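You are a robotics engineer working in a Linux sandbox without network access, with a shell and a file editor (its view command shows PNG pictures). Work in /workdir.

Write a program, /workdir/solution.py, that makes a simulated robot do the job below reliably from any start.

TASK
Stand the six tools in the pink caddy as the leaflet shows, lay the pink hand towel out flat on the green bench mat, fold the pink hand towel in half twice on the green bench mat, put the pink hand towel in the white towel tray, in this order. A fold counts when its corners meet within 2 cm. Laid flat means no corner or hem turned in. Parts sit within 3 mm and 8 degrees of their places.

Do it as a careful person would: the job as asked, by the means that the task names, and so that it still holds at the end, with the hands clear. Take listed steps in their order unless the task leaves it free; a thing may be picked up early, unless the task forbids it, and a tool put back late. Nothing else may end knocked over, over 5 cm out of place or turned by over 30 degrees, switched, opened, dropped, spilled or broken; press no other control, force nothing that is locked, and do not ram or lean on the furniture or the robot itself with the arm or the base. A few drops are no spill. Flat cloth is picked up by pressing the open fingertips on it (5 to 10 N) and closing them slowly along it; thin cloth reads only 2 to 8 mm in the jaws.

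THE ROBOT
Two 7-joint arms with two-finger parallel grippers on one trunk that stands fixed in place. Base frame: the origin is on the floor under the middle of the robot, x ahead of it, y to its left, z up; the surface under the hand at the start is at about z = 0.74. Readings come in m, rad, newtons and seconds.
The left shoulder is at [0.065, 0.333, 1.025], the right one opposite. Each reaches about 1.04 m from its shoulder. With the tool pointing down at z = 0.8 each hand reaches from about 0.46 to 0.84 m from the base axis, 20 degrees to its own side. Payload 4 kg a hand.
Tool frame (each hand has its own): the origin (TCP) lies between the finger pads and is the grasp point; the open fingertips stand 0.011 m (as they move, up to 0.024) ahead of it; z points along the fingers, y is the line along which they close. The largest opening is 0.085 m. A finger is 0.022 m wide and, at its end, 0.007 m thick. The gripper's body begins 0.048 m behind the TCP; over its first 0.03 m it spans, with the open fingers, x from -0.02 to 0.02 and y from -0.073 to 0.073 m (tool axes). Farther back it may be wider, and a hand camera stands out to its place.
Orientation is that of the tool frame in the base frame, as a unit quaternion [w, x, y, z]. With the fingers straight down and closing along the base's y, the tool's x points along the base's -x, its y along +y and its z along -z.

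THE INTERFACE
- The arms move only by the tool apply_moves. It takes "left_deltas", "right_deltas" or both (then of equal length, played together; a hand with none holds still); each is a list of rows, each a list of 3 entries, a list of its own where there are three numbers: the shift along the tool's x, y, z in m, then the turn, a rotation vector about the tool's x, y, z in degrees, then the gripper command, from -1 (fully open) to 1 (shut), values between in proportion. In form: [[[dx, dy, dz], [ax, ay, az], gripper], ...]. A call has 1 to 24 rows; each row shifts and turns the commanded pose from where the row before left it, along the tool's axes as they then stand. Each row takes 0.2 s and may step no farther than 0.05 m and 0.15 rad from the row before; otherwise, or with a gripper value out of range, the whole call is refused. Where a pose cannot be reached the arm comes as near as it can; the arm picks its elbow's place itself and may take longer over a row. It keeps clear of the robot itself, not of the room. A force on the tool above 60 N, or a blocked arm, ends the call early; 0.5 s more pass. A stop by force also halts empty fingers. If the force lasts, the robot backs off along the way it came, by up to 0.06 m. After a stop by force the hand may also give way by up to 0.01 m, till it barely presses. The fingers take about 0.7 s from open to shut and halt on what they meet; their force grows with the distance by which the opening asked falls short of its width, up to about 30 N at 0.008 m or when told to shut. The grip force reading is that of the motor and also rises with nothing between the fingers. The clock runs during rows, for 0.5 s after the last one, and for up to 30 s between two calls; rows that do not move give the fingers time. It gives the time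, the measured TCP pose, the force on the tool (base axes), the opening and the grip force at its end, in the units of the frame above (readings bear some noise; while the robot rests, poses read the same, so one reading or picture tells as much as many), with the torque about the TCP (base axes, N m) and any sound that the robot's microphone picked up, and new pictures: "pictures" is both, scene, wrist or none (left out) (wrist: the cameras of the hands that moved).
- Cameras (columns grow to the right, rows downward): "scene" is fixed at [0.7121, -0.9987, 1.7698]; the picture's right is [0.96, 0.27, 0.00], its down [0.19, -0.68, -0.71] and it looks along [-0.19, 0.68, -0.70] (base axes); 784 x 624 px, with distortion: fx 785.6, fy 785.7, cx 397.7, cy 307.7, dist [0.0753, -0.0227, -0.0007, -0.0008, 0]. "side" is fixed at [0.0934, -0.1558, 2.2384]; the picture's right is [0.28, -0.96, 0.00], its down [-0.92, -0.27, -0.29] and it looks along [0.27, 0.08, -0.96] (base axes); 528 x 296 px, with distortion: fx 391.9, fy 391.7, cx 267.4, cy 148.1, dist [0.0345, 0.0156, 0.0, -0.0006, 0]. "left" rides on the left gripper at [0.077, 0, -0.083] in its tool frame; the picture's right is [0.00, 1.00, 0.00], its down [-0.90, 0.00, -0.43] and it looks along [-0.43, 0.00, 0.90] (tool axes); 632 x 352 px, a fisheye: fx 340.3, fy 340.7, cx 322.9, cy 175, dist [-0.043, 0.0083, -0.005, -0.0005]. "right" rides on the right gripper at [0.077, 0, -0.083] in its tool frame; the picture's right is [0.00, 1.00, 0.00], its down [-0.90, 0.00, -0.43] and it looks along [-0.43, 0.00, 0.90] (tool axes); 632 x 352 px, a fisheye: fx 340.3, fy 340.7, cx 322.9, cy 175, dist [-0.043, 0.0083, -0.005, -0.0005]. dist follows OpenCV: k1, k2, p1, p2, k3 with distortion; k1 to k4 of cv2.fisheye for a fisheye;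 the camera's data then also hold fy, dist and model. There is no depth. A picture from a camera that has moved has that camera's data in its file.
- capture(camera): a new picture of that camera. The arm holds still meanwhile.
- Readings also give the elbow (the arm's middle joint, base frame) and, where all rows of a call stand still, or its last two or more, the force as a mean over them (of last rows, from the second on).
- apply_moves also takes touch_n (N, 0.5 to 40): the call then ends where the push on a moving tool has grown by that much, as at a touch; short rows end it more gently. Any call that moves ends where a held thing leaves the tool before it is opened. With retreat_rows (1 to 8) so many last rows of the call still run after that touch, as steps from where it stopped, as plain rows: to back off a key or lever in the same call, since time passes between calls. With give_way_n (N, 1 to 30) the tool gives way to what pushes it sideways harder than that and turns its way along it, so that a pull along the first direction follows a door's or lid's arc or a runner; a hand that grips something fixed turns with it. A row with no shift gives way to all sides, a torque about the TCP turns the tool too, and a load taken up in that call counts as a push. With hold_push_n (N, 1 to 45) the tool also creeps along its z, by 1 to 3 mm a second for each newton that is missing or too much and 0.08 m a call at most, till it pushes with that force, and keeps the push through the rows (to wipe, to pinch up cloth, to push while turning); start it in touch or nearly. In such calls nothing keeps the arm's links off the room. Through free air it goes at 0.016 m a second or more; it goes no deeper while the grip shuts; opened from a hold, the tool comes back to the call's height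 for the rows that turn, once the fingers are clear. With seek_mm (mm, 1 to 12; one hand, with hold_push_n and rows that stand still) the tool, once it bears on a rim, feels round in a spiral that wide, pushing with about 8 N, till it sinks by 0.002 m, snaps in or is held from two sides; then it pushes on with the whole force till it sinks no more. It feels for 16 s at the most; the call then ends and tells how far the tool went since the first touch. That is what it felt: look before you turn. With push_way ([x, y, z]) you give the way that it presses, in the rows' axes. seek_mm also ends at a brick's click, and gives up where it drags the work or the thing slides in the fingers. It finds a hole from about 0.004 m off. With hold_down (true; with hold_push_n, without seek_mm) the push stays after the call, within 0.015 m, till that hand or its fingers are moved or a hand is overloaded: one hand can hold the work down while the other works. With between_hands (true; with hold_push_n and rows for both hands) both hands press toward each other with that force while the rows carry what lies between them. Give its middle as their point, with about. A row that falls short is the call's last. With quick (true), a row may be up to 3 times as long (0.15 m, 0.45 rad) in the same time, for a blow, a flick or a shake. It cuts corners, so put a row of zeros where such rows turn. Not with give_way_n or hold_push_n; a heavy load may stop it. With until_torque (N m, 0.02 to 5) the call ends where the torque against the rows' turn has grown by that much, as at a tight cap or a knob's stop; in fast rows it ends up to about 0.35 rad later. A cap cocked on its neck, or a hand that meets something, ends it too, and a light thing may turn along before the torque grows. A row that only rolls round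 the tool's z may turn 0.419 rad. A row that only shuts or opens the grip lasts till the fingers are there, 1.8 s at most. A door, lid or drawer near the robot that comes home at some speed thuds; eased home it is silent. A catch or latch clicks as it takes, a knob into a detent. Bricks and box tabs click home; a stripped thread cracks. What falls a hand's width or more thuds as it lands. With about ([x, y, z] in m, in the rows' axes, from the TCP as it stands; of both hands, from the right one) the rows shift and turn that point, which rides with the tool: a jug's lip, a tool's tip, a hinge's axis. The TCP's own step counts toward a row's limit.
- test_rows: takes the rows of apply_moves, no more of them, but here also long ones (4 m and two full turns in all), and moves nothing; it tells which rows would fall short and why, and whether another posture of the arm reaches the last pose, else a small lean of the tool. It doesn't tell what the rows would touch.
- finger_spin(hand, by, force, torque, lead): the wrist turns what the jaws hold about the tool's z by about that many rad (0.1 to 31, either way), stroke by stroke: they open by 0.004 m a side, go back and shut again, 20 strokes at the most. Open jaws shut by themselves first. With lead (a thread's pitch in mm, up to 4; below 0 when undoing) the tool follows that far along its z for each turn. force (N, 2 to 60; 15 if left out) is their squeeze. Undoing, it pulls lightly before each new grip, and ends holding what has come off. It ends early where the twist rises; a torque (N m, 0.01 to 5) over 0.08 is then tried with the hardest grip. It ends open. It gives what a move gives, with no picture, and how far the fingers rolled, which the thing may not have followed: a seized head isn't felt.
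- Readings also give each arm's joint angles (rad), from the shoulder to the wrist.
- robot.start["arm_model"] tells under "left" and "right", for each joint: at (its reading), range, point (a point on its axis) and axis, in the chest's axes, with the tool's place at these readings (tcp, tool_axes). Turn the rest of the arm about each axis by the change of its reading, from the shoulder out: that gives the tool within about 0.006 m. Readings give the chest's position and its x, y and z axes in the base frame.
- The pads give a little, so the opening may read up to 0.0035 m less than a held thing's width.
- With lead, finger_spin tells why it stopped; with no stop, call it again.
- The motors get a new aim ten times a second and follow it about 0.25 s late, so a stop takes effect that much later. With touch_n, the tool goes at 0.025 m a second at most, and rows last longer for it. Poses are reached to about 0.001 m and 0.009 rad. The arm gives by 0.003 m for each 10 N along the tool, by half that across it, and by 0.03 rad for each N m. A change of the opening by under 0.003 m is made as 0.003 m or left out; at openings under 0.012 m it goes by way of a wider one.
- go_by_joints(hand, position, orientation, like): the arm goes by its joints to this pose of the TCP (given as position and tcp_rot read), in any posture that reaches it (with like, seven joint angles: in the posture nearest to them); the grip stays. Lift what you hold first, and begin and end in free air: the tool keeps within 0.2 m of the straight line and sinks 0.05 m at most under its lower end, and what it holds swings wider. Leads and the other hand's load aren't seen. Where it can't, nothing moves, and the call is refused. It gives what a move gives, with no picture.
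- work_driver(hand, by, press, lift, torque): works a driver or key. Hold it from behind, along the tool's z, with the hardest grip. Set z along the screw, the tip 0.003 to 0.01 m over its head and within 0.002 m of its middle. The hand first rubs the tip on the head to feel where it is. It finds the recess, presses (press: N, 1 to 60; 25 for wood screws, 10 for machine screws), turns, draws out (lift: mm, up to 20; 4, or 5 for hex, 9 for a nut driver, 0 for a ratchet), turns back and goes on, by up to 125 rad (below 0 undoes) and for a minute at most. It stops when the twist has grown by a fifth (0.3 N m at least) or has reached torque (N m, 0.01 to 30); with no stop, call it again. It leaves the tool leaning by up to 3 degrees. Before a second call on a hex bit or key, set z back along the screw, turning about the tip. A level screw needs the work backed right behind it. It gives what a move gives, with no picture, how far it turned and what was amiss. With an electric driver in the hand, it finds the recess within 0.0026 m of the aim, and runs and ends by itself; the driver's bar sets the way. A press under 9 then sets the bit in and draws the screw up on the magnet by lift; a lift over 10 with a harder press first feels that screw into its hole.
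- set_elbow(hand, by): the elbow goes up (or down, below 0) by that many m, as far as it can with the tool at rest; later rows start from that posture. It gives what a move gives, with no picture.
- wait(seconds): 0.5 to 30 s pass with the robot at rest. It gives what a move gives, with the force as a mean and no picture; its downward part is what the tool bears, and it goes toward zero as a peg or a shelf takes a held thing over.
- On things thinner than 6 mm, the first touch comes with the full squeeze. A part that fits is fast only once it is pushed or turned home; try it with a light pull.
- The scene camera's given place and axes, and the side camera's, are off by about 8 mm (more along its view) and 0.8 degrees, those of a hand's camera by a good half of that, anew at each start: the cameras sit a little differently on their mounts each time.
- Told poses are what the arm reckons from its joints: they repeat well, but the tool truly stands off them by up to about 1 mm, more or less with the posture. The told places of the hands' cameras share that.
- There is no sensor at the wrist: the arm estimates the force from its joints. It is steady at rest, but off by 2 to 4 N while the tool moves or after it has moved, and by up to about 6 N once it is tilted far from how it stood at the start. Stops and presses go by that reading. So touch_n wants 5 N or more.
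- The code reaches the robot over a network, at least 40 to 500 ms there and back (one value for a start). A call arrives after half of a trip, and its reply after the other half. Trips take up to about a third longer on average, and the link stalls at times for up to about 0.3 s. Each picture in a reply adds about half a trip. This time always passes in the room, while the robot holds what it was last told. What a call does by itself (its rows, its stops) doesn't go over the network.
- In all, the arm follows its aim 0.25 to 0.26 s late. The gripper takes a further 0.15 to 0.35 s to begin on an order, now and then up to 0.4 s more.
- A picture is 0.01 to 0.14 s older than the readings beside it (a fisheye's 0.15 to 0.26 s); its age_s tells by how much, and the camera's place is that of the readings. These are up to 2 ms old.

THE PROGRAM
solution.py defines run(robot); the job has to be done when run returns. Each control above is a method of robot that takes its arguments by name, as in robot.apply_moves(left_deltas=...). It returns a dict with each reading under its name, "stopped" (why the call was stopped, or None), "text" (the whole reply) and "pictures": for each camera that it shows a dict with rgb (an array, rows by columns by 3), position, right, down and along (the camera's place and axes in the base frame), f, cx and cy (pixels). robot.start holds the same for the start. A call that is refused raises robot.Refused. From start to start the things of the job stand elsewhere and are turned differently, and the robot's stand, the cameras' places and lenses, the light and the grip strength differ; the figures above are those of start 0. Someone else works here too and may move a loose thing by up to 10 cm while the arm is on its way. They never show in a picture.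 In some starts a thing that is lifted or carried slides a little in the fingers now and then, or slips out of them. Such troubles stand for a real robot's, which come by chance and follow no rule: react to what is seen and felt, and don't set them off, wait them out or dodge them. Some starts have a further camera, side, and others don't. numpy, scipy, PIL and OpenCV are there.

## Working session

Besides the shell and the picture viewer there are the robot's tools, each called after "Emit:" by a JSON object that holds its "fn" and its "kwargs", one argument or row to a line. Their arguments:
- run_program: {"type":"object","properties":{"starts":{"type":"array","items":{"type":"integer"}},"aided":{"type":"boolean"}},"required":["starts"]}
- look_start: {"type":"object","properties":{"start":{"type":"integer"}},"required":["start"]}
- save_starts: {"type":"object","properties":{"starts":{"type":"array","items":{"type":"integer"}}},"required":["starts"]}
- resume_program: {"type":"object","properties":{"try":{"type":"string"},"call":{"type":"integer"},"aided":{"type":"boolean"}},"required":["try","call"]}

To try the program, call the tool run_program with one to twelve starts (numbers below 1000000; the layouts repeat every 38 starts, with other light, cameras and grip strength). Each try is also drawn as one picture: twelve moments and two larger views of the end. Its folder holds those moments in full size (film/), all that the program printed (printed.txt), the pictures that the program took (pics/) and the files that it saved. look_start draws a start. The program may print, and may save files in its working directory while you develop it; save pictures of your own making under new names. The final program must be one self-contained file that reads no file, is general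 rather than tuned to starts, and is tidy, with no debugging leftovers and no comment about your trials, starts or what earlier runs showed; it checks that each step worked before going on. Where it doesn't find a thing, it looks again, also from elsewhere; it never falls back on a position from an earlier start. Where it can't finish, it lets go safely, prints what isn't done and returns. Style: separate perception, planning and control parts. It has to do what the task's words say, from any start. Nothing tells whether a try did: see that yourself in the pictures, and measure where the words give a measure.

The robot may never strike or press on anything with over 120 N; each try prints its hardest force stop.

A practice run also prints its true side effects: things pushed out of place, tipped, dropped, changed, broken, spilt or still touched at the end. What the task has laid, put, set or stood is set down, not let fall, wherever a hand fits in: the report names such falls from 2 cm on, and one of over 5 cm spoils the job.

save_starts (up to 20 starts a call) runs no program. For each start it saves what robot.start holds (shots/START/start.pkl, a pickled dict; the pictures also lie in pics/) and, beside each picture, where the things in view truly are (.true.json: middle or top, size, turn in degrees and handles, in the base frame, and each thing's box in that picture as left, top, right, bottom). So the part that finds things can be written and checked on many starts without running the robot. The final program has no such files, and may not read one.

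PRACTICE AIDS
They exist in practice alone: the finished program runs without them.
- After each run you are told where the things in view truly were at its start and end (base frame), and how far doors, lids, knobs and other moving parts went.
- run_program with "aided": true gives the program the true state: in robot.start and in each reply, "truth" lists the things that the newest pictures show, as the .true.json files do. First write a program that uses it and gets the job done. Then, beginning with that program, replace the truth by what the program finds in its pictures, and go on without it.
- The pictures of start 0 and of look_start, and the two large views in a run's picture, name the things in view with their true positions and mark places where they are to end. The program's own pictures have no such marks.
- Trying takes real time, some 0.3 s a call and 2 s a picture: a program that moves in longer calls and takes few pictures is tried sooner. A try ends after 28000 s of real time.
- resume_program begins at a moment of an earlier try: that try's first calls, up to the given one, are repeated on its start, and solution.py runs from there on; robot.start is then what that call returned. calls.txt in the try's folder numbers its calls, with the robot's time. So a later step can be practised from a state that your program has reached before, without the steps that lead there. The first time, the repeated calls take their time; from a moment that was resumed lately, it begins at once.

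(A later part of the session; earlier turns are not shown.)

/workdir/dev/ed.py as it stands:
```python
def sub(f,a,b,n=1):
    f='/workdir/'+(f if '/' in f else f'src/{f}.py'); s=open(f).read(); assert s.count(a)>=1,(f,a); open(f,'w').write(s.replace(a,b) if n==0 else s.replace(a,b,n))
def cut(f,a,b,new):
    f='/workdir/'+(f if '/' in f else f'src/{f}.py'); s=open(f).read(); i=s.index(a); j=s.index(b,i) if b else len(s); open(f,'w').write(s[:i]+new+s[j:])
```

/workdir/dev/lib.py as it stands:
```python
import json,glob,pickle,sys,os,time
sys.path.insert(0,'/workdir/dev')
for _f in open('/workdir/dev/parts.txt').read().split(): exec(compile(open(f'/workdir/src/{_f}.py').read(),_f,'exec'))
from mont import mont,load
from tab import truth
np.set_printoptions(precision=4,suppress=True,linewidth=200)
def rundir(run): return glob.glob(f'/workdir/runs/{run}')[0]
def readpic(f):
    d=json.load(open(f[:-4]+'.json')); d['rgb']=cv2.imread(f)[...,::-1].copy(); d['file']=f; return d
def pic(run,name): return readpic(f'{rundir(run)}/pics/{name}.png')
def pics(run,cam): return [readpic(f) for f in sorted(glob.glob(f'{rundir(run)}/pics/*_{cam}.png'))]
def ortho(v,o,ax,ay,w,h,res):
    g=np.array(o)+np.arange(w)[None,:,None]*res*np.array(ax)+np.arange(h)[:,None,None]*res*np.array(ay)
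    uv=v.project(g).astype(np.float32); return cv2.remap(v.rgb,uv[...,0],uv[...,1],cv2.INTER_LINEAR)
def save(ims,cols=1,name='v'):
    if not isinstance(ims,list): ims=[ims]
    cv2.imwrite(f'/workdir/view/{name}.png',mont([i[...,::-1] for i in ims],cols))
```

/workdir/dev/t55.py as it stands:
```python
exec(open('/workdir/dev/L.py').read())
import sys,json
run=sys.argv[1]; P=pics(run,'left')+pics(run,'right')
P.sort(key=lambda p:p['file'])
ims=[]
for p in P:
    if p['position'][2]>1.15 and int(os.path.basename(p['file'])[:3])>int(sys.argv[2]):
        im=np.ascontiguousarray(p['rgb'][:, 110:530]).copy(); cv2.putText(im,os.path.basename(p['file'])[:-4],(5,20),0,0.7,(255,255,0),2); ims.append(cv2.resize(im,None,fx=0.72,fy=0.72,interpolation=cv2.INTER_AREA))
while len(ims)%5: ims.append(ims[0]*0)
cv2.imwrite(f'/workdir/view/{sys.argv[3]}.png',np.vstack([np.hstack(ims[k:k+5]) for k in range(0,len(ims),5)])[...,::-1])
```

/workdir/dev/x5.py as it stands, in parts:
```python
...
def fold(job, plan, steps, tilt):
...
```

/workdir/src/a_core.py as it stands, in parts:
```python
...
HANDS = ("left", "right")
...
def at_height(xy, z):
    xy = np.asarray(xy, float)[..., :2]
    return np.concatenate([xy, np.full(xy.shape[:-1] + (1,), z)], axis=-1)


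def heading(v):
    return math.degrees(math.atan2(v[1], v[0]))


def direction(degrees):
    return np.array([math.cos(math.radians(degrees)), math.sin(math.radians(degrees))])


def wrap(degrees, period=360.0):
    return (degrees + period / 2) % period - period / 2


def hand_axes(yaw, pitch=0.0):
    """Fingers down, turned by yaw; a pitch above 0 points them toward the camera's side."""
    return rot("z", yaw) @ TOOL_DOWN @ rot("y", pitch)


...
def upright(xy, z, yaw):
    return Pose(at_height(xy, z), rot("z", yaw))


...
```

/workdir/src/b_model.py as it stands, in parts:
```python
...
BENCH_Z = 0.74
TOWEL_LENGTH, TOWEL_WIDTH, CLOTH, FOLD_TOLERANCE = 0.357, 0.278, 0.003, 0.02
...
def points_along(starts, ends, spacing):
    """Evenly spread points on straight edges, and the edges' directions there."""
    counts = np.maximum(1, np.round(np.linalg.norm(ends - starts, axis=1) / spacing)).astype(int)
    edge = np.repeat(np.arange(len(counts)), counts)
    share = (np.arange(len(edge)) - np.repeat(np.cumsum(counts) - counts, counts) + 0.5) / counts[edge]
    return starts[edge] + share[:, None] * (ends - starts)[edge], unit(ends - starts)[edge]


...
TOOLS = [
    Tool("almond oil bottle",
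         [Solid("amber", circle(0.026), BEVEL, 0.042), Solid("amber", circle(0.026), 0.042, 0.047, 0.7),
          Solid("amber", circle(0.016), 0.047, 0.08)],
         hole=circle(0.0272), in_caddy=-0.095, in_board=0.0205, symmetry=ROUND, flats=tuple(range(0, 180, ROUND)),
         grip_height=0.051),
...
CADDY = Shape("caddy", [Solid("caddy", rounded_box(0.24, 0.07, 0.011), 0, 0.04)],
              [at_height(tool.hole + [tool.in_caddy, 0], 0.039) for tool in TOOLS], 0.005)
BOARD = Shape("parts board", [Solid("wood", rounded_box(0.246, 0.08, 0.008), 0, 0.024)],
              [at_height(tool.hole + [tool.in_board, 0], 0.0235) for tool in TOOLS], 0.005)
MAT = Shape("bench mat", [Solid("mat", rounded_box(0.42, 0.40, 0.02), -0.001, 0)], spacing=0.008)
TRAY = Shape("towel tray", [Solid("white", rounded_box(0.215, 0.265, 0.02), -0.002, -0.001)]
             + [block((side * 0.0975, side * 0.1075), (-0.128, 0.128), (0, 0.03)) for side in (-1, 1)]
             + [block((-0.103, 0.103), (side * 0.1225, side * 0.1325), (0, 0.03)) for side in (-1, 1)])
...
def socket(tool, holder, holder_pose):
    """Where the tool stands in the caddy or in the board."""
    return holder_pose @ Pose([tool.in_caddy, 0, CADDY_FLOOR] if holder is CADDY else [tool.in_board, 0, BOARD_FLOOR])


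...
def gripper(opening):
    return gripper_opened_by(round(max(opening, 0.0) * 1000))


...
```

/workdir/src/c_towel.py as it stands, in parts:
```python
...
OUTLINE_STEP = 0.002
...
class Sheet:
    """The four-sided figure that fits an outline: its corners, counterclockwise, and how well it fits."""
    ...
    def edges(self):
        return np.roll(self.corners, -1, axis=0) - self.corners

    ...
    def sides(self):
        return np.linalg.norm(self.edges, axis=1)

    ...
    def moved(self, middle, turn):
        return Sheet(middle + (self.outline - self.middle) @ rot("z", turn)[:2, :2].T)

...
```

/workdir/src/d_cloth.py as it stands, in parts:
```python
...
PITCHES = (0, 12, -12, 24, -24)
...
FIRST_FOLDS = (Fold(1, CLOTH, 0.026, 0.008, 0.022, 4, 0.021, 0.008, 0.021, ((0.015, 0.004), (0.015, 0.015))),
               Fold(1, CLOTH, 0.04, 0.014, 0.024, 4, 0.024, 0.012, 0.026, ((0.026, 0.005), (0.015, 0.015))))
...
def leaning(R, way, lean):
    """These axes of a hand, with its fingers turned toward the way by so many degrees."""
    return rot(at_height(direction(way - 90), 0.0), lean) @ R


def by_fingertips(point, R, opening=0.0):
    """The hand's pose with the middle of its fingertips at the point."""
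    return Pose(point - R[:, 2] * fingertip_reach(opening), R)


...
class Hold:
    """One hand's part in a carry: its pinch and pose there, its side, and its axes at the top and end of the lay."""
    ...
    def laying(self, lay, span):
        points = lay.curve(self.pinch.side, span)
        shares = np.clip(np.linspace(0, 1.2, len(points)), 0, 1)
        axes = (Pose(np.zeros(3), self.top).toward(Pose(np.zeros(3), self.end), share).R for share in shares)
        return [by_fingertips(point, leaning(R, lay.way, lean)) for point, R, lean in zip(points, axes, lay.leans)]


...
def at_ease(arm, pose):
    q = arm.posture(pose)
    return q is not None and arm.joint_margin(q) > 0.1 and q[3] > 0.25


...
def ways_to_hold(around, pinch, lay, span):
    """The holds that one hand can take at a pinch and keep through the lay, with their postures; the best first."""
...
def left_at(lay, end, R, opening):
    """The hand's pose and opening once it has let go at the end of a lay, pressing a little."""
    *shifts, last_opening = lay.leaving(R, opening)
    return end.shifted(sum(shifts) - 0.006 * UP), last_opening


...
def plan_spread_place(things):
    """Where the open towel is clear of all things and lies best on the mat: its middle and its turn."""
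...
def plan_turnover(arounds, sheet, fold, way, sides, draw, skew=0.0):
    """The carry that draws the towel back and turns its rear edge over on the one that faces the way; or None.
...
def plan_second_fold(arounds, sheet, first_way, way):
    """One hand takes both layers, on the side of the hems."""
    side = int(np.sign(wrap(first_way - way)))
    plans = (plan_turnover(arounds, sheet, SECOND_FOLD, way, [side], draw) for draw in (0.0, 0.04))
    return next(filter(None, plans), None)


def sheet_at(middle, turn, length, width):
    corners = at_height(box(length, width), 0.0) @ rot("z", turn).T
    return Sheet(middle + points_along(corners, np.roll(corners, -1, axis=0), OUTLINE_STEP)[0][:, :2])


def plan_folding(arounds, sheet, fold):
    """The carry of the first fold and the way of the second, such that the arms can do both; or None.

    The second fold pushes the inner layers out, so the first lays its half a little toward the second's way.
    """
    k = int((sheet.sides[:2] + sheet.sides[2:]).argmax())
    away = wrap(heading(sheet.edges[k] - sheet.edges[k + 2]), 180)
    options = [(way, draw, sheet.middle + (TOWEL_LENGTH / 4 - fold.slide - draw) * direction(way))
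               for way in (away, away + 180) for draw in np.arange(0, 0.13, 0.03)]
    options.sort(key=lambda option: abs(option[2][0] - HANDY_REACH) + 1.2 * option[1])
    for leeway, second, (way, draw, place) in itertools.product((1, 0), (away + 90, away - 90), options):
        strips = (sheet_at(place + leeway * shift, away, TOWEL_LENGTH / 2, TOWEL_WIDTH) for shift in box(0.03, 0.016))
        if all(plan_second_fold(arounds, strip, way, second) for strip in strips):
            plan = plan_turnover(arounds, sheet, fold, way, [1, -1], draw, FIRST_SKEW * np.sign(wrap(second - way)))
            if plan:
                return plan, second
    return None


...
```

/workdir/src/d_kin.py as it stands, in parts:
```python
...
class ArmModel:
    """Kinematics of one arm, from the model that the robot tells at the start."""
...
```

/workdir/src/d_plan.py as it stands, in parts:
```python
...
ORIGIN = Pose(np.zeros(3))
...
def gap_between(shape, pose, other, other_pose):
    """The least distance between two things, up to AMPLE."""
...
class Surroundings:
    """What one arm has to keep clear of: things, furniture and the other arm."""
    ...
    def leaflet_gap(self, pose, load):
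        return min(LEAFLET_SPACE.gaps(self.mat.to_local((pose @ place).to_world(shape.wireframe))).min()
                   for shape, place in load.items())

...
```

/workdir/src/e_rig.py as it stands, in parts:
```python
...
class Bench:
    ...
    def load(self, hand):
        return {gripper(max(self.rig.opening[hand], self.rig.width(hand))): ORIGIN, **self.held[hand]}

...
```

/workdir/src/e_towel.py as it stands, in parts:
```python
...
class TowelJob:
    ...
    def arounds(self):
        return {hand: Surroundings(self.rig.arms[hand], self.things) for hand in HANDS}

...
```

```bash
cd /workdir && cat src/d_kin.py; sed -n 175,265p src/b_model.py; ls shots | head -50 | tr '\n' ' '
```

```text
# ======================================================================================
# Planning
# ======================================================================================


class ArmModel:
    """Kinematics of one arm, from the model that the robot tells at the start."""

    def __init__(self, start, hand):
        model, chest = start["arm_model"][hand], np.array(start["chest position"])
        self.home = np.array(model["at"])
        self.limits = np.array(model["range"])
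        self.points = np.array(model["point"]) + chest
        self.axes = unit(model["axis"])
        u, _, v = np.linalg.svd(np.array(model["tool_axes"]).T)
        self.tool = Pose(np.array(model["tcp"]) + chest, u @ v)
        self.shoulder = self.points[1]
        self.mirror = -np.sign(self.axes[0][2])

    def forward(self, q):
        """The tool's pose, and each joint's place and axis."""
        R, t = np.eye(3), np.zeros(3)
        points, axes = np.zeros((7, 3)), np.zeros((7, 3))
        for i, turn in enumerate((q - self.home)[:, None] * self.axes):
            points[i], axes[i] = R @ self.points[i] + t, R @ self.axes[i]
            R = R @ turning(turn)
            t = points[i] - R @ self.points[i]
        return Pose(t, R) @ self.tool, points, axes

    def refine(self, pose, q, locked=()):
        """Joint angles near q that reach the pose, or None."""
        q = np.array(q, float)
        for _ in range(25):
            now, points, axes = self.forward(q)
            error = np.r_[pose.p - now.p, 0.3 * now.R @ now.turn_to(pose)]
            if np.linalg.norm(error) < 5e-4:
                return q
            (ax, ay, az), (x, y, z) = axes.T, (now.p - points).T
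            J = np.array([ay * z - az * y, az * x - ax * z, ax * y - ay * x, 0.3 * ax, 0.3 * ay, 0.3 * az])
            J[:, list(locked)] = 0
            step = J.T @ np.linalg.solve(J @ J.T + 1e-4 * np.eye(6), error)
            q += step * min(1.0, 0.6 / (np.abs(step).max() + 1e-9))
        return None

    def posture(self, pose, swing=0.0):
        """The elbow-up posture for a pose (swing above 0 moves the elbow inward), or None."""
        wrist = pose.p - TCP_TO_WRIST * pose.R[:, 2] - self.shoulder
        span = np.linalg.norm(wrist)
        if not 0.245 < span < UPPER_ARM + FOREARM - 0.004:
            return None
        bend = math.acos((span ** 2 - UPPER_ARM ** 2 - FOREARM ** 2) / (2 * UPPER_ARM * FOREARM))
        lean = math.acos(wrist[2] / span) - math.asin(FOREARM * math.sin(bend) / span)
        q = np.array([-self.mirror * math.atan2(wrist[1], wrist[0]), lean, swing, bend, 0.0,
                      max(0.4, math.pi - lean - bend), 0.0])
        now, _, axes = self.forward(q)
        x_now, x_goal = now.R[:, 0], pose.R[:, 0]
        q[6] = math.atan2(np.cross(x_now, x_goal) @ axes[6], x_now @ x_goal)
        q = self.refine(pose, q, locked=[2])
        if q is None:
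            return None
        q[[4, 6]] = wrap(q[[4, 6]], 2 * math.pi)
        return q if self.joint_margin(q) > 0.03 else None

    def within_reach(self, pose):
        """The pose, drawn level toward the shoulder as far as the arm's length demands."""
        wrist = pose.p - TCP_TO_WRIST * pose.R[:, 2] - self.shoulder
        room = math.sqrt(max((UPPER_ARM + FOREARM - 0.012) ** 2 - wrist[2] ** 2, 0.0))
        return pose.shifted(unit(wrist * [1, 1, 0]) * min(0.0, room - np.linalg.norm(wrist[:2])))

    def balls(self, q):
        """Centres and radii of balls that cover the arm down to the gripper."""
        tool, points, _ = self.forward(q)
        knots = np.array([points[1], points[3], points[5], tool.to_world([0, 0, -0.2])])
        along = np.linspace(0, 3, 19)
        centres = np.stack([np.interp(along, range(4), knots[:, k]) for k in range(3)], axis=1)
        return centres, np.interp(along, [0, 0.3, 0.7, 1, 1.3, 1.7, 2, 2.5, 3],
                                  [0.075, 0.055, 0.055, 0.075, 0.052, 0.05, 0.068, 0.052, 0.047])

    def joint_margin(self, q):
        return float(np.minimum(q - self.limits[:, 0], self.limits[:, 1] - q).min())

    def follow(self, q, poses):
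        """The postures that the arm takes along straight moves through the poses, or None."""
        postures, now = [], self.forward(q)[0]
        for goal in poses:
            count = steps_between(now, goal, 0.06, 0.3)
            for i in range(count):
                q = self.refine(now.toward(goal, (i + 1) / count), q)
                if q is None or self.joint_margin(q) < 0.03:
                    return None
                postures.append(q)
            now = goal
        return postures


def steps_between(a, b, shift, turn):
    return max(1, math.ceil(np.linalg.norm(b.p - a.p) / shift), math.ceil(np.linalg.norm(a.turn_to(b)) / turn))
    creased: Solid = None


ROUND = 30
BEVEL = 0.0012  # A tool's sides end this far above its foot.
PEN_SECTION = triangle(0.0055, 0.0101)
BRUSH_HANDLE = Solid("black", hexagon(0.018), BEVEL, 0.058)

# In the order of the leaflet's steps.
TOOLS = [
    Tool("almond oil bottle",
         [Solid("amber", circle(0.026), BEVEL, 0.042), Solid("amber", circle(0.026), 0.042, 0.047, 0.7),
          Solid("amber", circle(0.016), 0.047, 0.08)],
         hole=circle(0.0272), in_caddy=-0.095, in_board=0.0205, symmetry=ROUND, flats=tuple(range(0, 180, ROUND)),
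         grip_height=0.051),
    Tool("shine block", [Solid("purple", box(0.024, 0.024), BEVEL, 0.09)],
         hole=box(0.0252, 0.0252), in_caddy=-0.055, in_board=0.1015, symmetry=90, flats=(0, 90),
         grip_height=0.054, give=0.18),
    Tool("dusting brush",
         [BRUSH_HANDLE, Solid("amber", circle(0.017), 0.058, 0.068),
          Solid("bristle", circle(0.016), 0.068, 0.087, 1.75), Solid("bristle", circle(0.028), 0.087, 0.098, 0.7)],
         hole=hexagon(0.0192), in_caddy=0.0175, in_board=-0.103, symmetry=60, flats=tuple(range(0, 180, 30)),
         lying_flat=30, grip_height=0.07, lying_height=0.031, creased=BRUSH_HANDLE),
    Tool("glass nail file",
         [Solid("teal", box(0.016, 0.004), BEVEL, 0.048), Solid("glass", box(0.016, 0.004), 0.048, 0.124)],
         hole=box(0.0172, 0.0052), in_caddy=-0.0175, in_board=0.0615, symmetry=180, lying_flat=90, grip_height=0.07),
    Tool("balm stick",
         [Solid("green", ellipse(0.013, 0.008), BEVEL, 0.046), Solid("white", ellipse(0.013, 0.008), 0.046, 0.074)],
         hole=ellipse(0.0136, 0.0086), in_caddy=0.095, in_board=-0.0605, symmetry=180, lying_flat=90,
         grip_height=0.043),
    Tool("corrector pen", [Solid("orange", PEN_SECTION, BEVEL, 0.08), Solid("white", PEN_SECTION, 0.08, 0.112)],
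         hole=triangle(0.0061, 0.0107), in_caddy=0.055, in_board=-0.02, symmetry=120, flats=(0, 60, 120),
         lying_flat=90, grip_height=0.062),
]
CADDY = Shape("caddy", [Solid("caddy", rounded_box(0.24, 0.07, 0.011), 0, 0.04)],
              [at_height(tool.hole + [tool.in_caddy, 0], 0.039) for tool in TOOLS], 0.005)
BOARD = Shape("parts board", [Solid("wood", rounded_box(0.246, 0.08, 0.008), 0, 0.024)],
              [at_height(tool.hole + [tool.in_board, 0], 0.0235) for tool in TOOLS], 0.005)
MAT = Shape("bench mat", [Solid("mat", rounded_box(0.42, 0.40, 0.02), -0.001, 0)], spacing=0.008)
TRAY = Shape("towel tray", [Solid("white", rounded_box(0.215, 0.265, 0.02), -0.002, -0.001)]
             + [block((side * 0.0975, side * 0.1075), (-0.128, 0.128), (0, 0.03)) for side in (-1, 1)]
             + [block((-0.103, 0.103), (side * 0.1225, side * 0.1325), (0, 0.03)) for side in (-1, 1)])

# The fixed furniture, and the space in which the leaflet may stand, in the mat's frame.
BENCH_FRONT = -0.238
FURNITURE = Shape("furniture", [block((-1.0, 1.0), (0.62, 0.7), (-0.7, 1.5)),
                                block((0.245, 0.6), (-0.7, 0.7), (0.62, 1.5))])
LEAFLET_SPACE = Shape("leaflet", [block((0.175, 0.4), (-0.28, 0.36), (0, 0.27), lean=(0.1, 0))])
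ROBOT_STAND = Shape("stand", [block((-0.3, 0.14), (-0.6, 0.6), (0.5, 0.875))])


def socket(tool, holder, holder_pose):
    """Where the tool stands in the caddy or in the board."""
    return holder_pose @ Pose([tool.in_caddy, 0, CADDY_FLOOR] if holder is CADDY else [tool.in_board, 0, BOARD_FLOOR])


def stands_in(tool, pose, holder, things):
    return holder in things and np.linalg.norm(pose.p - socket(tool, holder, things[holder]).p) < 0.005


def lying(tool, foot_xy, bearing):
    """The tool on its side on the bench, its top toward the bearing."""
    R = rot("z", bearing) @ rot("y", 90) @ rot("z", -tool.lying_flat)
    return Pose(at_height(foot_xy, BENCH_Z - (tool.solids[0].corners @ R[2]).min()), R)


def fingertip_reach(opening):
    """How far the fingertips stand ahead of the TCP."""
    return 0.024 - 0.013 * (opening / FULL_OPENING) ** 2.4


def gripper(opening):
    return gripper_opened_by(round(max(opening, 0.0) * 1000))


@functools.cache
def gripper_opened_by(millimetres):
    """Fingers, their links, body, wrist and camera, in the tool frame."""
    half, tip = millimetres / 2000, fingertip_reach(millimetres / 1000)
    solids = []
    for side in (-1, 1):
        solids += [block((-0.011, 0.011), (side * half, side * (half + 0.008)), (tip - 0.018, tip)),
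                   block((-0.011, 0.011), (side * half, side * (half + 0.015)), (tip - 0.04, tip - 0.018)),
                   block((-0.02, 0.02), (side * (half + 0.004), side * (half + 0.03)), (-0.048, tip - 0.04))]
    span = min(0.073, half + 0.052)
    return Shape("gripper", solids + [
        block((-0.02, 0.02), (-span, span), (-0.11, -0.048)),
        Solid(None, ellipse(0.046, 0.046, 8), -0.24, -0.078),
        block((-0.055, 0), (-0.017, 0.017), (-0.125, -0.082)),
        block((0.04, 0.102), (-0.015, 0.015), (-0.125, -0.075)),
        block((0.03, 0.082), (-0.047, 0.047), (-0.175, -0.13))])
0 1 10 11 12 13 14 15 16 17 18 19 2 20 21 22 23 24 25 26 27 3 4 5 6 7 8 9 
```

Emit:
{"fn": "save_starts", "kwargs": {
  "starts": [29,37,67,105,75]
}}

```text
shots/29: start.pkl, pics/000_scene.true.json, pics/000_right.true.json, pics/000_left.true.json, pics/000_side.true.json
shots/37: start.pkl, pics/000_scene.true.json, pics/000_right.true.json, pics/000_left.true.json, pics/000_side.true.json
shots/67: start.pkl, pics/000_scene.true.json, pics/000_right.true.json, pics/000_left.true.json, pics/000_side.true.json
shots/105: start.pkl, pics/000_scene.true.json, pics/000_right.true.json, pics/000_left.true.json, pics/000_side.true.json
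shots/75: start.pkl, pics/000_scene.true.json, pics/000_right.true.json, pics/000_left.true.json, pics/000_side.true.json
```

```bash
cd /workdir && cat > dev/t56.py <<'E'
exec(open('/workdir/dev/L.py').read())
S=pickle.load(open('/workdir/shots/37/start.pkl','rb'))
arms={h:ArmModel(S,h) for h in HANDS}
things={MAT:upright((0.638,-0.07),0.74,0),CADDY:upright((0.641,0.192),0.74,-89),BOARD:upright((0.507,0.26),0.74,-90),TRAY:upright((0.616,-0.312),0.74,-98+90)}
for t in TOOLS: things[t]=socket(t,CADDY,things[CADDY])
ar={h:Surroundings(arms[h],things) for h in HANDS}
c=np.array([[0.449,0.096],[0.422,-0.179],[0.772,-0.218],[0.802,0.058]])
sheet=Sheet(points_along(at_height(c,0.0),np.roll(at_height(c,0.0),-1,axis=0),OUTLINE_STEP)[0][:,:2])
if __name__=='__main__':
    print(things[TOOLS[4]].p, plan_spread_place(things), sheet.sides, sheet.middle)
    t=time.time(); print(plan_folding(ar,sheet,FIRST_FOLDS[0]), time.time()-t)
    k = int((sheet.sides[:2] + sheet.sides[2:]).argmax()); away = wrap(heading(sheet.edges[k] - sheet.edges[k + 2]), 180); fold=FIRST_FOLDS[0]
    for way in (away,away+180):
        for draw in np.arange(0,0.16,0.03):
            place=sheet.middle + (TOWEL_LENGTH / 4 - fold.slide - draw) * direction(way)
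            print(round(way),round(draw,2),place.round(3),'first',[bool(plan_turnover(ar,sheet,fold,way,s,draw,0)) for s in ([1,-1],)],'second',[bool(plan_second_fold(ar,sheet_at(place,away,TOWEL_LENGTH/2,TOWEL_WIDTH),way,away+s)) for s in (90,-90)])
E
timeout 300 python3 dev/t56.py
```

```text
[0.6427 0.097  0.752 ] (array([ 0.623, -0.05 ]), -3) [0.3522 0.2776 0.355  0.2763] [ 0.6113 -0.0608]
None 8.7895987033844
-6 0.0 [ 0.691 -0.069] first [False] second [False, True]
-6 0.03 [ 0.661 -0.066] first [False] second [False, False]
-6 0.06 [ 0.631 -0.063] first [False] second [False, False]
-6 0.09 [ 0.602 -0.06 ] first [False] second [False, False]
-6 0.12 [ 0.572 -0.056] first [False] second [False, True]
-6 0.15 [ 0.542 -0.053] first [False] second [False, True]
174 0.0 [ 0.531 -0.052] first [False] second [False, True]
174 0.03 [ 0.561 -0.055] first [False] second [False, True]
174 0.06 [ 0.591 -0.059] first [False] second [False, False]
174 0.09 [ 0.621 -0.062] first [False] second [False, False]
174 0.12 [ 0.651 -0.065] first [False] second [False, False]
174 0.15 [ 0.681 -0.068] first [False] second [False, False]
```

View /workdir/runs/073_start37/pics/000_side.png

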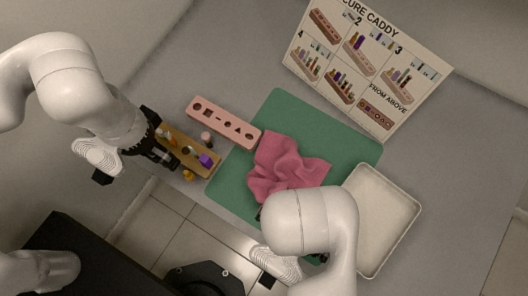

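```bash
cd /workdir && cat > dev/t57.py <<'E'
exec(open('/workdir/dev/t56.py').read().split("if __name__")[0])
fold=FIRST_FOLDS[0]
k = int((sheet.sides[:2] + sheet.sides[2:]).argmax()); away = wrap(heading(sheet.edges[k] - sheet.edges[k + 2]), 180)
_pc=plan_carry
def plan_carry(arounds,pinches,lay):
    leftward = math.cos(math.radians(lay.way)) * (pinches[0].side - pinches[-1].side) / 2
    hands=HANDS if leftward>0 else HANDS[::-1]
    for hand,p in zip(hands,pinches):
        a=arounds[hand]; n=len(list(ways_to_hold(a,p,lay,0.23)))
        print('   ',hand,'holds',n)
        if not n:
          for flip in (90,-90):
            for pitch in PITCHES:
              R=leaning(hand_axes(p.outward+flip,pitch),p.outward,p.lean); pose=by_fingertips(at_height(p.point,BENCH_Z+0.002+0.011*abs(R[2,0])),R,p.opening)
              H=Hold(p,pose,hand_axes(lay.way+flip,pitch),hand_axes(lay.way+flip,pitch),0); L=H.laying(lay,0.23); last,op=left_at(lay,L[-1],H.end,p.opening)
              st=[(pose,p.opening)]+[(q,0.01) for q in L]+[(last,op)]
              def who(P,o):
                  g={sh.name[:4]:gap_between(gripper(o),P,sh,Q) for sh,Q in a.things.items()}; g['leaf']=a.leaflet_gap(P,{gripper(o):ORIGIN})+0.03
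                  m=min(g,key=g.get); return '%s%d%s'%(m,g[m]*1e3,'' if at_ease(a.arm,P) else '!') if g[m]<0.005 or not at_ease(a.arm,P) else '.'
              print('      ',flip,pitch,[who(*s) for s in st])
for way,draw in ((away,0),(away+180,0),(away+180,0.03)):
    print(way,draw); plan_turnover(ar,sheet,fold,way,[1,-1],draw,0)
E
timeout 300 python3 dev/t57.py
```

```text
-6.250722541280226 0
    left holds 0
       90 0 ['.', '.', '.', '.', '.', '.', '.', 'cadd30!', 'cadd30!', 'cadd30!', 'leaf24!']
       90 12 ['.', '.', '.', '.', '.', '.', '.', '.', 'cadd30!', 'cadd30!', 'leaf21!']
       90 -12 ['.', '.', '.', '.', '.', '.', '.', 'cadd30!', 'cadd30!', 'cadd30!', 'leaf27!']
       90 24 ['.', '.', '.', '.', '.', '.', '.', '.', '.', 'cadd30!', 'leaf17!']
       90 -24 ['.', '.', '.', '.', '.', '.', 'cadd30!', 'cadd30!', 'cadd30!', 'cadd30!', 'leaf26!']
       -90 0 ['.', '.', '.', '.', '.', '.', '.', 'cadd30!', 'cadd30!', 'cadd30!', 'leaf24!']
       -90 12 ['.', '.', '.', '.', '.', '.', '.', 'cadd30!', 'cadd30!', 'cadd30!', 'leaf27!']
       -90 -12 ['.', '.', '.', '.', '.', '.', '.', '.', 'cadd30!', 'cadd30!', 'leaf21!']
       -90 24 ['.', '.', '.', '.', '.', '.', 'cadd30!', 'cadd30!', 'cadd30!', 'cadd30!', 'leaf26!']
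       -90 -24 ['.', '.', '.', '.', '.', '.', '.', '.', '.', 'cadd30!', 'leaf17!']
    right holds 0
       90 0 ['.', '.', '.', '.', '.', '.', '.', '.', '.', 'towe-4', '.']
       90 12 ['.', '.', '.', '.', '.', '.', '.', '.', '.', 'towe-4', 'towe6!']
       90 -12 ['.', '.', '.', '.', '.', '.', '.', '.', '.', 'towe-4', '.']
       90 24 ['.', '.', '.', '.', '.', '.', '.', '.', 'towe28!', 'towe-3!', 'towe7!']
       90 -24 ['.', '.', '.', '.', '.', '.', '.', '.', '.', 'towe-3', '.']
       -90 0 ['.', '.', '.', '.', '.', '.', '.', '.', '.', 'towe-4', '.']
       -90 12 ['.', '.', '.', '.', '.', '.', '.', '.', '.', 'towe-4', '.']
       -90 -12 ['.', '.', '.', '.', '.', '.', '.', '.', '.', 'towe-4', 'towe6!']
       -90 24 ['.', '.', '.', '.', '.', '.', '.', '.', '.', 'towe-3', '.']
       -90 -24 ['.', '.', '.', '.', '.', '.', '.', '.', 'towe28!', 'towe-3!', 'towe7!']
173.74927745871977 0
    right holds 0
       90 0 ['towe-1!', '.', '.', '.', '.', '.', '.', '.', '.', '.', '.']
       90 12 ['towe-1', '.', '.', '.', '.', '.', '.', '.', '.', '.', '.']
       90 -12 ['towe0!', 'towe5!', 'towe24!', '.', '.', '.', '.', '.', '.', '.', '.']
       90 24 ['towe-1', '.', '.', '.', '.', '.', '.', '.', '.', '.', '.']
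       90 -24 ['towe3!', 'towe5!', 'towe21!', 'cadd30!', '.', '.', '.', '.', '.', '.', '.']
       -90 0 ['towe-1!', '.', '.', '.', '.', '.', '.', '.', '.', '.', '.']
       -90 12 ['towe0!', 'towe5!', 'towe24!', '.', '.', '.', '.', '.', '.', '.', '.']
       -90 -12 ['towe-1', '.', '.', '.', '.', '.', '.', '.', '.', '.', '.']
       -90 24 ['towe3!', 'towe5!', 'towe21!', 'cadd30!', '.', '.', '.', '.', '.', '.', '.']
       -90 -24 ['towe-1', '.', '.', '.', '.', '.', '.', '.', '.', '.', '.']
    left holds 0
       90 0 ['leaf6!', 'leaf24!', 'cadd30!', 'cadd30!', '.', '.', '.', '.', '.', '.', '.']
       90 12 ['leaf9!', 'leaf26!', 'cadd30!', 'cadd30!', 'cadd30!', '.', '.', '.', '.', '.', '.']
       90 -12 ['leaf4!', 'leaf20!', 'cadd30!', 'cadd30!', '.', '.', '.', '.', '.', '.', '.']
       90 24 ['leaf11!', 'leaf25!', 'cadd30!', 'cadd30!', 'cadd30!', '.', '.', '.', '.', '.', '.']
       90 -24 ['leaf1!', 'leaf16!', 'cadd30!', '.', '.', '.', '.', '.', '.', '.', '.']
       -90 0 ['leaf6!', 'leaf24!', 'cadd30!', 'cadd30!', '.', '.', '.', '.', '.', '.', '.']
       -90 12 ['leaf4!', 'leaf20!', 'cadd30!', 'cadd30!', '.', '.', '.', '.', '.', '.', '.']
       -90 -12 ['leaf9!', 'leaf26!', 'cadd30!', 'cadd30!', 'cadd30!', '.', '.', '.', '.', '.', '.']
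       -90 24 ['leaf1!', 'leaf16!', 'cadd30!', '.', '.', '.', '.', '.', '.', '.', '.']
       -90 -24 ['leaf11!', 'leaf25!', 'cadd30!', 'cadd30!', 'cadd30!', '.', '.', '.', '.', '.', '.']
173.74927745871977 0.03
    right holds 0
       90 0 ['towe-1!', 'leaf19!', 'cadd30!', '.', '.', '.', '.', '.', '.', '.', '.']
       90 12 ['towe-1', 'towe20!', '.', '.', '.', '.', '.', '.', '.', '.', '.']
       90 -12 ['towe0!', 'leaf16!', 'cadd30!', 'cadd30!', '.', '.', '.', '.', '.', '.', '.']
       90 24 ['towe-1', '.', '.', '.', '.', '.', '.', '.', '.', '.', '.']
       90 -24 ['towe3!', 'leaf11!', 'cadd30!', 'cadd30!', '.', '.', '.', '.', '.', '.', '.']
       -90 0 ['towe-1!', 'leaf19!', 'cadd30!', '.', '.', '.', '.', '.', '.', '.', '.']
       -90 12 ['towe0!', 'leaf16!', 'cadd30!', 'cadd30!', '.', '.', '.', '.', '.', '.', '.']
       -90 -12 ['towe-1', 'towe20!', '.', '.', '.', '.', '.', '.', '.', '.', '.']
       -90 24 ['towe3!', 'leaf11!', 'cadd30!', 'cadd30!', '.', '.', '.', '.', '.', '.', '.']
       -90 -24 ['towe-1', '.', '.', '.', '.', '.', '.', '.', '.', '.', '.']
    left holds 0
       90 0 ['leaf6!', 'leaf-3!', 'leaf22!', 'cadd30!', 'cadd30!', '.', '.', '.', '.', '.', '.']
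       90 12 ['leaf9!', 'leaf-1!', 'leaf24!', 'cadd30!', 'cadd30!', '.', '.', '.', '.', '.', '.']
       90 -12 ['leaf4!', 'leaf-7!', 'leaf18!', 'cadd30!', '.', '.', '.', '.', '.', '.', '.']
       90 24 ['leaf11!', 'leaf-2!', 'leaf24!', 'cadd30!', 'cadd30!', 'cadd30!', '.', '.', '.', '.', '.']
       90 -24 ['leaf1!', 'leaf-11!', 'leaf14!', 'cadd30!', '.', '.', '.', '.', '.', '.', '.']
       -90 0 ['leaf6!', 'leaf-3!', 'leaf22!', 'cadd30!', 'cadd30!', '.', '.', '.', '.', '.', '.']
       -90 12 ['leaf4!', 'leaf-7!', 'leaf18!', 'cadd30!', '.', '.', '.', '.', '.', '.', '.']
       -90 -12 ['leaf9!', 'leaf-1!', 'leaf24!', 'cadd30!', 'cadd30!', '.', '.', '.', '.', '.', '.']
       -90 24 ['leaf1!', 'leaf-11!', 'leaf14!', 'cadd30!', '.', '.', '.', '.', '.', '.', '.']
       -90 -24 ['leaf11!', 'leaf-2!', 'leaf24!', 'cadd30!', 'cadd30!', 'cadd30!', '.', '.', '.', '.', '.']
```

```bash
cd /workdir && sed -i 's/^for way,draw in .*/for way,draw in ((away,0.03),(away,0.06),(away,0.09),(away,0.12),(away,0.15)):/; s/for pitch in PITCHES:/for pitch in (0,12,-12,24,-24) if flip==90 else (0,-24):/' dev/t57.py && timeout 300 python3 dev/t57.py
```

```text
-6.250722541280226 0.03
    left holds 0
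       90 0 ['.', '.', '.', '.', '.', '.', '.', '.', 'cadd30!', 'cadd24!', 'cadd30!']
       90 12 ['.', '.', '.', '.', '.', '.', '.', '.', '.', '.', 'cadd30!']
       90 -12 ['.', '.', '.', '.', '.', '.', '.', '.', 'cadd30!', 'cadd27!', 'cadd30!']
       90 24 ['.', '.', '.', '.', '.', '.', '.', '.', '.', '.', 'cadd30!']
       90 -24 ['.', '.', '.', '.', '.', '.', '.', 'balm29!', 'cadd30!', 'cadd30!', 'cadd30!']
       -90 0 ['.', '.', '.', '.', '.', '.', '.', '.', 'cadd30!', 'cadd24!', 'cadd30!']
       -90 -24 ['.', '.', '.', '.', '.', '.', '.', '.', '.', '.', 'cadd30!']
    right holds 0
       90 0 ['.', '.', '.', '.', '.', '.', '.', '.', '.', 'towe-4', 'towe4']
       90 12 ['.', '.', '.', '.', '.', '.', '.', '.', '.', 'towe-4', 'towe4']
       90 -12 ['.', '.', '.', '.', '.', '.', '.', '.', '.', 'towe-4', 'towe2']
       90 24 ['.', '.', '.', '.', '.', '.', '.', '.', '.', 'towe-4', 'towe4!']
       90 -24 ['.', '.', '.', '.', '.', '.', '.', '.', '.', 'towe-4', 'towe0']
       -90 0 ['.', '.', '.', '.', '.', '.', '.', '.', '.', 'towe-4', 'towe4']
       -90 -24 ['.', '.', '.', '.', '.', '.', '.', '.', '.', 'towe-4', 'towe4!']
-6.250722541280226 0.06
    left holds 8
    right holds 0
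       90 0 ['.', '.', '.', '.', '.', '.', '.', '.', '.', 'towe-4', 'towe4']
       90 12 ['.', '.', '.', '.', '.', '.', '.', '.', '.', 'towe-4', 'towe4']
       90 -12 ['.', '.', '.', '.', '.', '.', '.', '.', '.', 'towe-4', 'towe1']
       90 24 ['.', '.', '.', '.', '.', '.', '.', '.', '.', 'towe-4', 'towe4']
       90 -24 ['.', '.', '.', '.', '.', '.', '.', '.', '.', 'towe-4', 'towe0']
       -90 0 ['.', '.', '.', '.', '.', '.', '.', '.', '.', 'towe-4', 'towe4']
       -90 -24 ['.', '.', '.', '.', '.', '.', '.', '.', '.', 'towe-4', 'towe4']
-6.250722541280226 0.09
    left holds 6
    right holds 0
       90 0 ['.', '.', '.', '.', '.', '.', '.', '.', '.', 'towe-3', 'towe4']
       90 12 ['.', '.', '.', '.', '.', '.', '.', '.', '.', 'towe-3', 'towe4']
       90 -12 ['.', '.', '.', '.', '.', '.', '.', '.', '.', 'towe-3', 'towe1']
       90 24 ['.', '.', '.', '.', '.', '.', '.', '.', '.', 'towe-4', 'towe4']
       90 -24 ['.', 'cadd30!', '.', '.', '.', '.', '.', '.', '.', 'towe-4', 'towe0']
       -90 0 ['.', '.', '.', '.', '.', '.', '.', '.', '.', 'towe-3', 'towe4']
       -90 -24 ['.', '.', '.', '.', '.', '.', '.', '.', '.', 'towe-4', 'towe4']
-6.250722541280226 0.12
    left holds 6
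    right holds 0
       90 0 ['.', '.', '.', '.', '.', '.', '.', '.', '.', 'towe-3', 'towe4']
       90 12 ['.', '.', '.', '.', '.', '.', '.', '.', '.', 'towe-3', 'towe4']
       90 -12 ['.', '.', '.', '.', '.', '.', '.', '.', '.', 'towe-3', 'towe2']
       90 24 ['.', '.', '.', '.', '.', '.', '.', '.', '.', 'towe-3', 'towe4']
       90 -24 ['.', 'cadd30!', 'cadd30!', '.', '.', '.', '.', '.', '.', 'towe-3', 'towe0']
       -90 0 ['.', '.', '.', '.', '.', '.', '.', '.', '.', 'towe-3', 'towe4']
       -90 -24 ['.', '.', '.', '.', '.', '.', '.', '.', '.', 'towe-3', 'towe4']
-6.250722541280226 0.15
    left holds 6
    right holds 0
       90 0 ['.', '.', '.', '.', '.', '.', '.', '.', '.', 'towe-1', 'towe4']
       90 12 ['.', '.', '.', '.', '.', '.', '.', '.', '.', 'towe-1', 'towe4']
       90 -12 ['.', 'cadd30!', 'cadd30!', '.', '.', '.', '.', '.', '.', 'towe-1', 'towe2']
       90 24 ['.', '.', '.', '.', '.', '.', '.', '.', '.', 'towe-2', 'towe3']
       90 -24 ['.', 'cadd30!', 'cadd30!', '.', '.', '.', '.', '.', '.', 'towe-2', 'towe0']
       -90 0 ['.', '.', '.', '.', '.', '.', '.', '.', '.', 'towe-1', 'towe4']
       -90 -24 ['.', '.', '.', '.', '.', '.', '.', '.', '.', 'towe-2', 'towe3']
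```

```bash
cd /workdir && sed -i 's/-98+90/-98/' dev/t56.py && timeout 300 python3 dev/t56.py && timeout 300 python3 dev/t57.py; timeout 100 python3 dev/t55.py 073_start37 20 a
```

```text
[0.6427 0.097  0.752 ] (array([ 0.623, -0.065]), -6) [0.3522 0.2776 0.355  0.2763] [ 0.6113 -0.0608]
(({'left': Hold(pinch=Pinch(outward=-6.250722541280224, places={0: array([0.4548, 0.0732])}, side=1, layers=1, opening=0.026, lean=4), pose=<__main__.Pose object at 0x7fd23d697fb0>, top=array([[-0.1089, -0.9941,  0.    ],
       [-0.9941,  0.1089,  0.    ],
       [ 0.    ,  0.    , -1.    ]]), end=array([[-0.1089, -0.9941,  0.    ],
       [-0.9941,  0.1089,  0.    ],
       [ 0.    ,  0.    , -1.    ]]), cost=0.0), 'right': Hold(pinch=Pinch(outward=-6.250722541280224, places={0: array([ 0.4321, -0.158 ])}, side=-1, layers=1, opening=0.026, lean=4), pose=<__main__.Pose object at 0x7fd23d697d70>, top=array([[-0.1089, -0.9941,  0.    ],
       [-0.9941,  0.1089,  0.    ],
       [ 0.    ,  0.    , -1.    ]]), end=array([[-0.1089, -0.9941,  0.    ],
       [-0.9941,  0.1089,  0.    ],
       [ 0.    ,  0.    , -1.    ]]), cost=0.0)}, Turnover(fold=Fold(layers=1, thickness=0.003, opening=0.026, hem=0.008, inset=0.022, lean=4, height=0.021, short=0.008, release=0.021, brush=((0.015, 0.004), (0.015, 0.015))), way=-6.250722541280224, length=0.357, skew=np.float64(-2.4), starts={1: array([0.3355, 0.0863]), -1: array([ 0.3128, -0.1449])}, goals={1: array([0.6738, 0.072 ]), -1: array([ 0.6438, -0.204 ])})), -96.25072254128023) 9.419642448425293
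-6 0.0 [ 0.691 -0.069] first [False] second [False, True]
-6 0.03 [ 0.661 -0.066] first [False] second [False, False]
-6 0.06 [ 0.631 -0.063] first [True] second [False, False]
-6 0.09 [ 0.602 -0.06 ] first [True] second [False, False]
-6 0.12 [ 0.572 -0.056] first [True] second [False, True]
-6 0.15 [ 0.542 -0.053] first [True] second [False, True]
174 0.0 [ 0.531 -0.052] first [False] second [False, True]
174 0.03 [ 0.561 -0.055] first [False] second [False, True]
174 0.06 [ 0.591 -0.059] first [False] second [False, False]
174 0.09 [ 0.621 -0.062] first [False] second [False, False]
174 0.12 [ 0.651 -0.065] first [False] second [False, False]
174 0.15 [ 0.681 -0.068] first [False] second [False, False]
-6.250722541280226 0.03
    left holds 0
       90 0 ['.', '.', '.', '.', '.', '.', '.', '.', 'cadd30!', 'cadd24!', 'cadd30!']
       90 12 ['.', '.', '.', '.', '.', '.', '.', '.', '.', '.', 'cadd30!']
       90 -12 ['.', '.', '.', '.', '.', '.', '.', '.', 'cadd30!', 'cadd27!', 'cadd30!']
       90 24 ['.', '.', '.', '.', '.', '.', '.', '.', '.', '.', 'cadd30!']
       90 -24 ['.', '.', '.', '.', '.', '.', '.', 'balm29!', 'cadd30!', 'cadd30!', 'cadd30!']
       -90 0 ['.', '.', '.', '.', '.', '.', '.', '.', 'cadd30!', 'cadd24!', 'cadd30!']
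       -90 -24 ['.', '.', '.', '.', '.', '.', '.', '.', '.', '.', 'cadd30!']
    right holds 10
-6.250722541280226 0.06
    left holds 8
    right holds 10
-6.250722541280226 0.09
    left holds 6
    right holds 10
-6.250722541280226 0.12
    left holds 6
    right holds 10
-6.250722541280226 0.15
    left holds 6
    right holds 10
```

View /workdir/view/a.png

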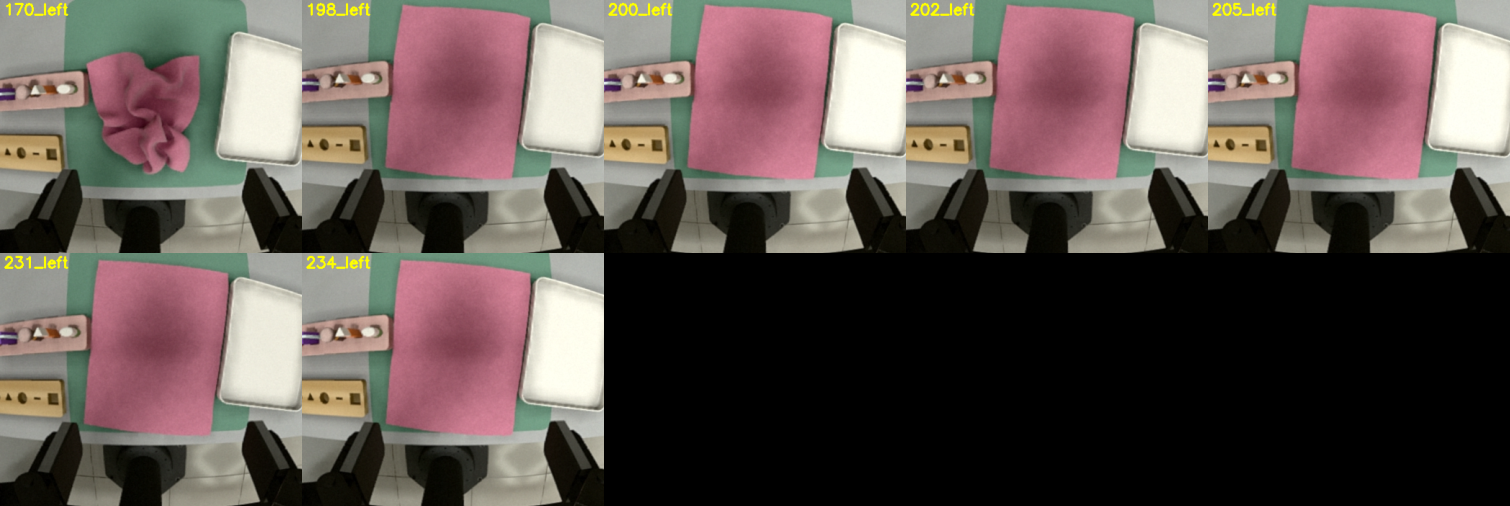

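```bash
cd /workdir && cat > /tmp/e.py <<'E'
exec(open('/workdir/dev/ed.py').read())
sub('d_cloth','for draw in np.arange(0, 0.13, 0.03)]','for draw in np.arange(0, 0.19, 0.03)]')
E
python3 /tmp/e.py; cat > dev/t58.py <<'E'
exec(open('/workdir/dev/t56.py').read().split("if __name__")[0])
rng=np.random.default_rng(int(sys.argv[1]))
for i in range(7):
    s=sheet.moved(sheet.middle+rng.normal(0,[0.008,0.004]),rng.normal(0,1.2)); t=time.time()
    p=plan_folding(ar,s,FIRST_FOLDS[i%4==3])
    print(p and (round(p[0][1].way), [x.round(3) for x in p[0][1].goals.values()], round(p[1]), [h.cost for h in p[0][0].values()]), round(time.time()-t),flush=True)
E
(timeout 150 python3 dev/t58.py 1 > /tmp/o1 &  timeout 150 python3 dev/t58.py 2 > /tmp/o2; wait; cat /tmp/o1 /tmp/o2)
```

```text
(-6, [array([0.646, 0.079]), array([ 0.618, -0.197])], -96, [0.0, 0.0]) 6
(-6, [array([0.662, 0.076]), array([ 0.635, -0.2  ])], -96, [0.0, 0.0]) 7
(-6, [array([0.639, 0.078]), array([ 0.611, -0.198])], -96, [0.0, 0.0]) 8
(-6, [array([0.638, 0.076]), array([ 0.611, -0.2  ])], -96, [0.0, 0.0]) 6
(-7, [array([0.669, 0.071]), array([ 0.636, -0.205])], -97, [0.6, 1.2]) 16
(-7, [array([0.65 , 0.075]), array([ 0.618, -0.201])], -97, [0.0, 0.0]) 8
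(-6, [array([0.667, 0.071]), array([ 0.638, -0.205])], -96, [0.6, 1.2]) 16
(-7, [array([0.676, 0.069]), array([ 0.644, -0.206])], -97, [0.6, 1.2]) 15
(-5, [array([0.651, 0.081]), array([ 0.628, -0.196])], -95, [0.0, 0.0]) 5
(-6, [array([0.641, 0.079]), array([ 0.612, -0.198])], -96, [0.0, 0.0]) 7
(-7, [array([0.633, 0.08 ]), array([ 0.602, -0.196])], -97, [0.0, 0.0]) 7
None 19
(-7, [array([0.645, 0.077]), array([ 0.611, -0.199])], -97, [0.0, 0.0]) 8
None 18
```

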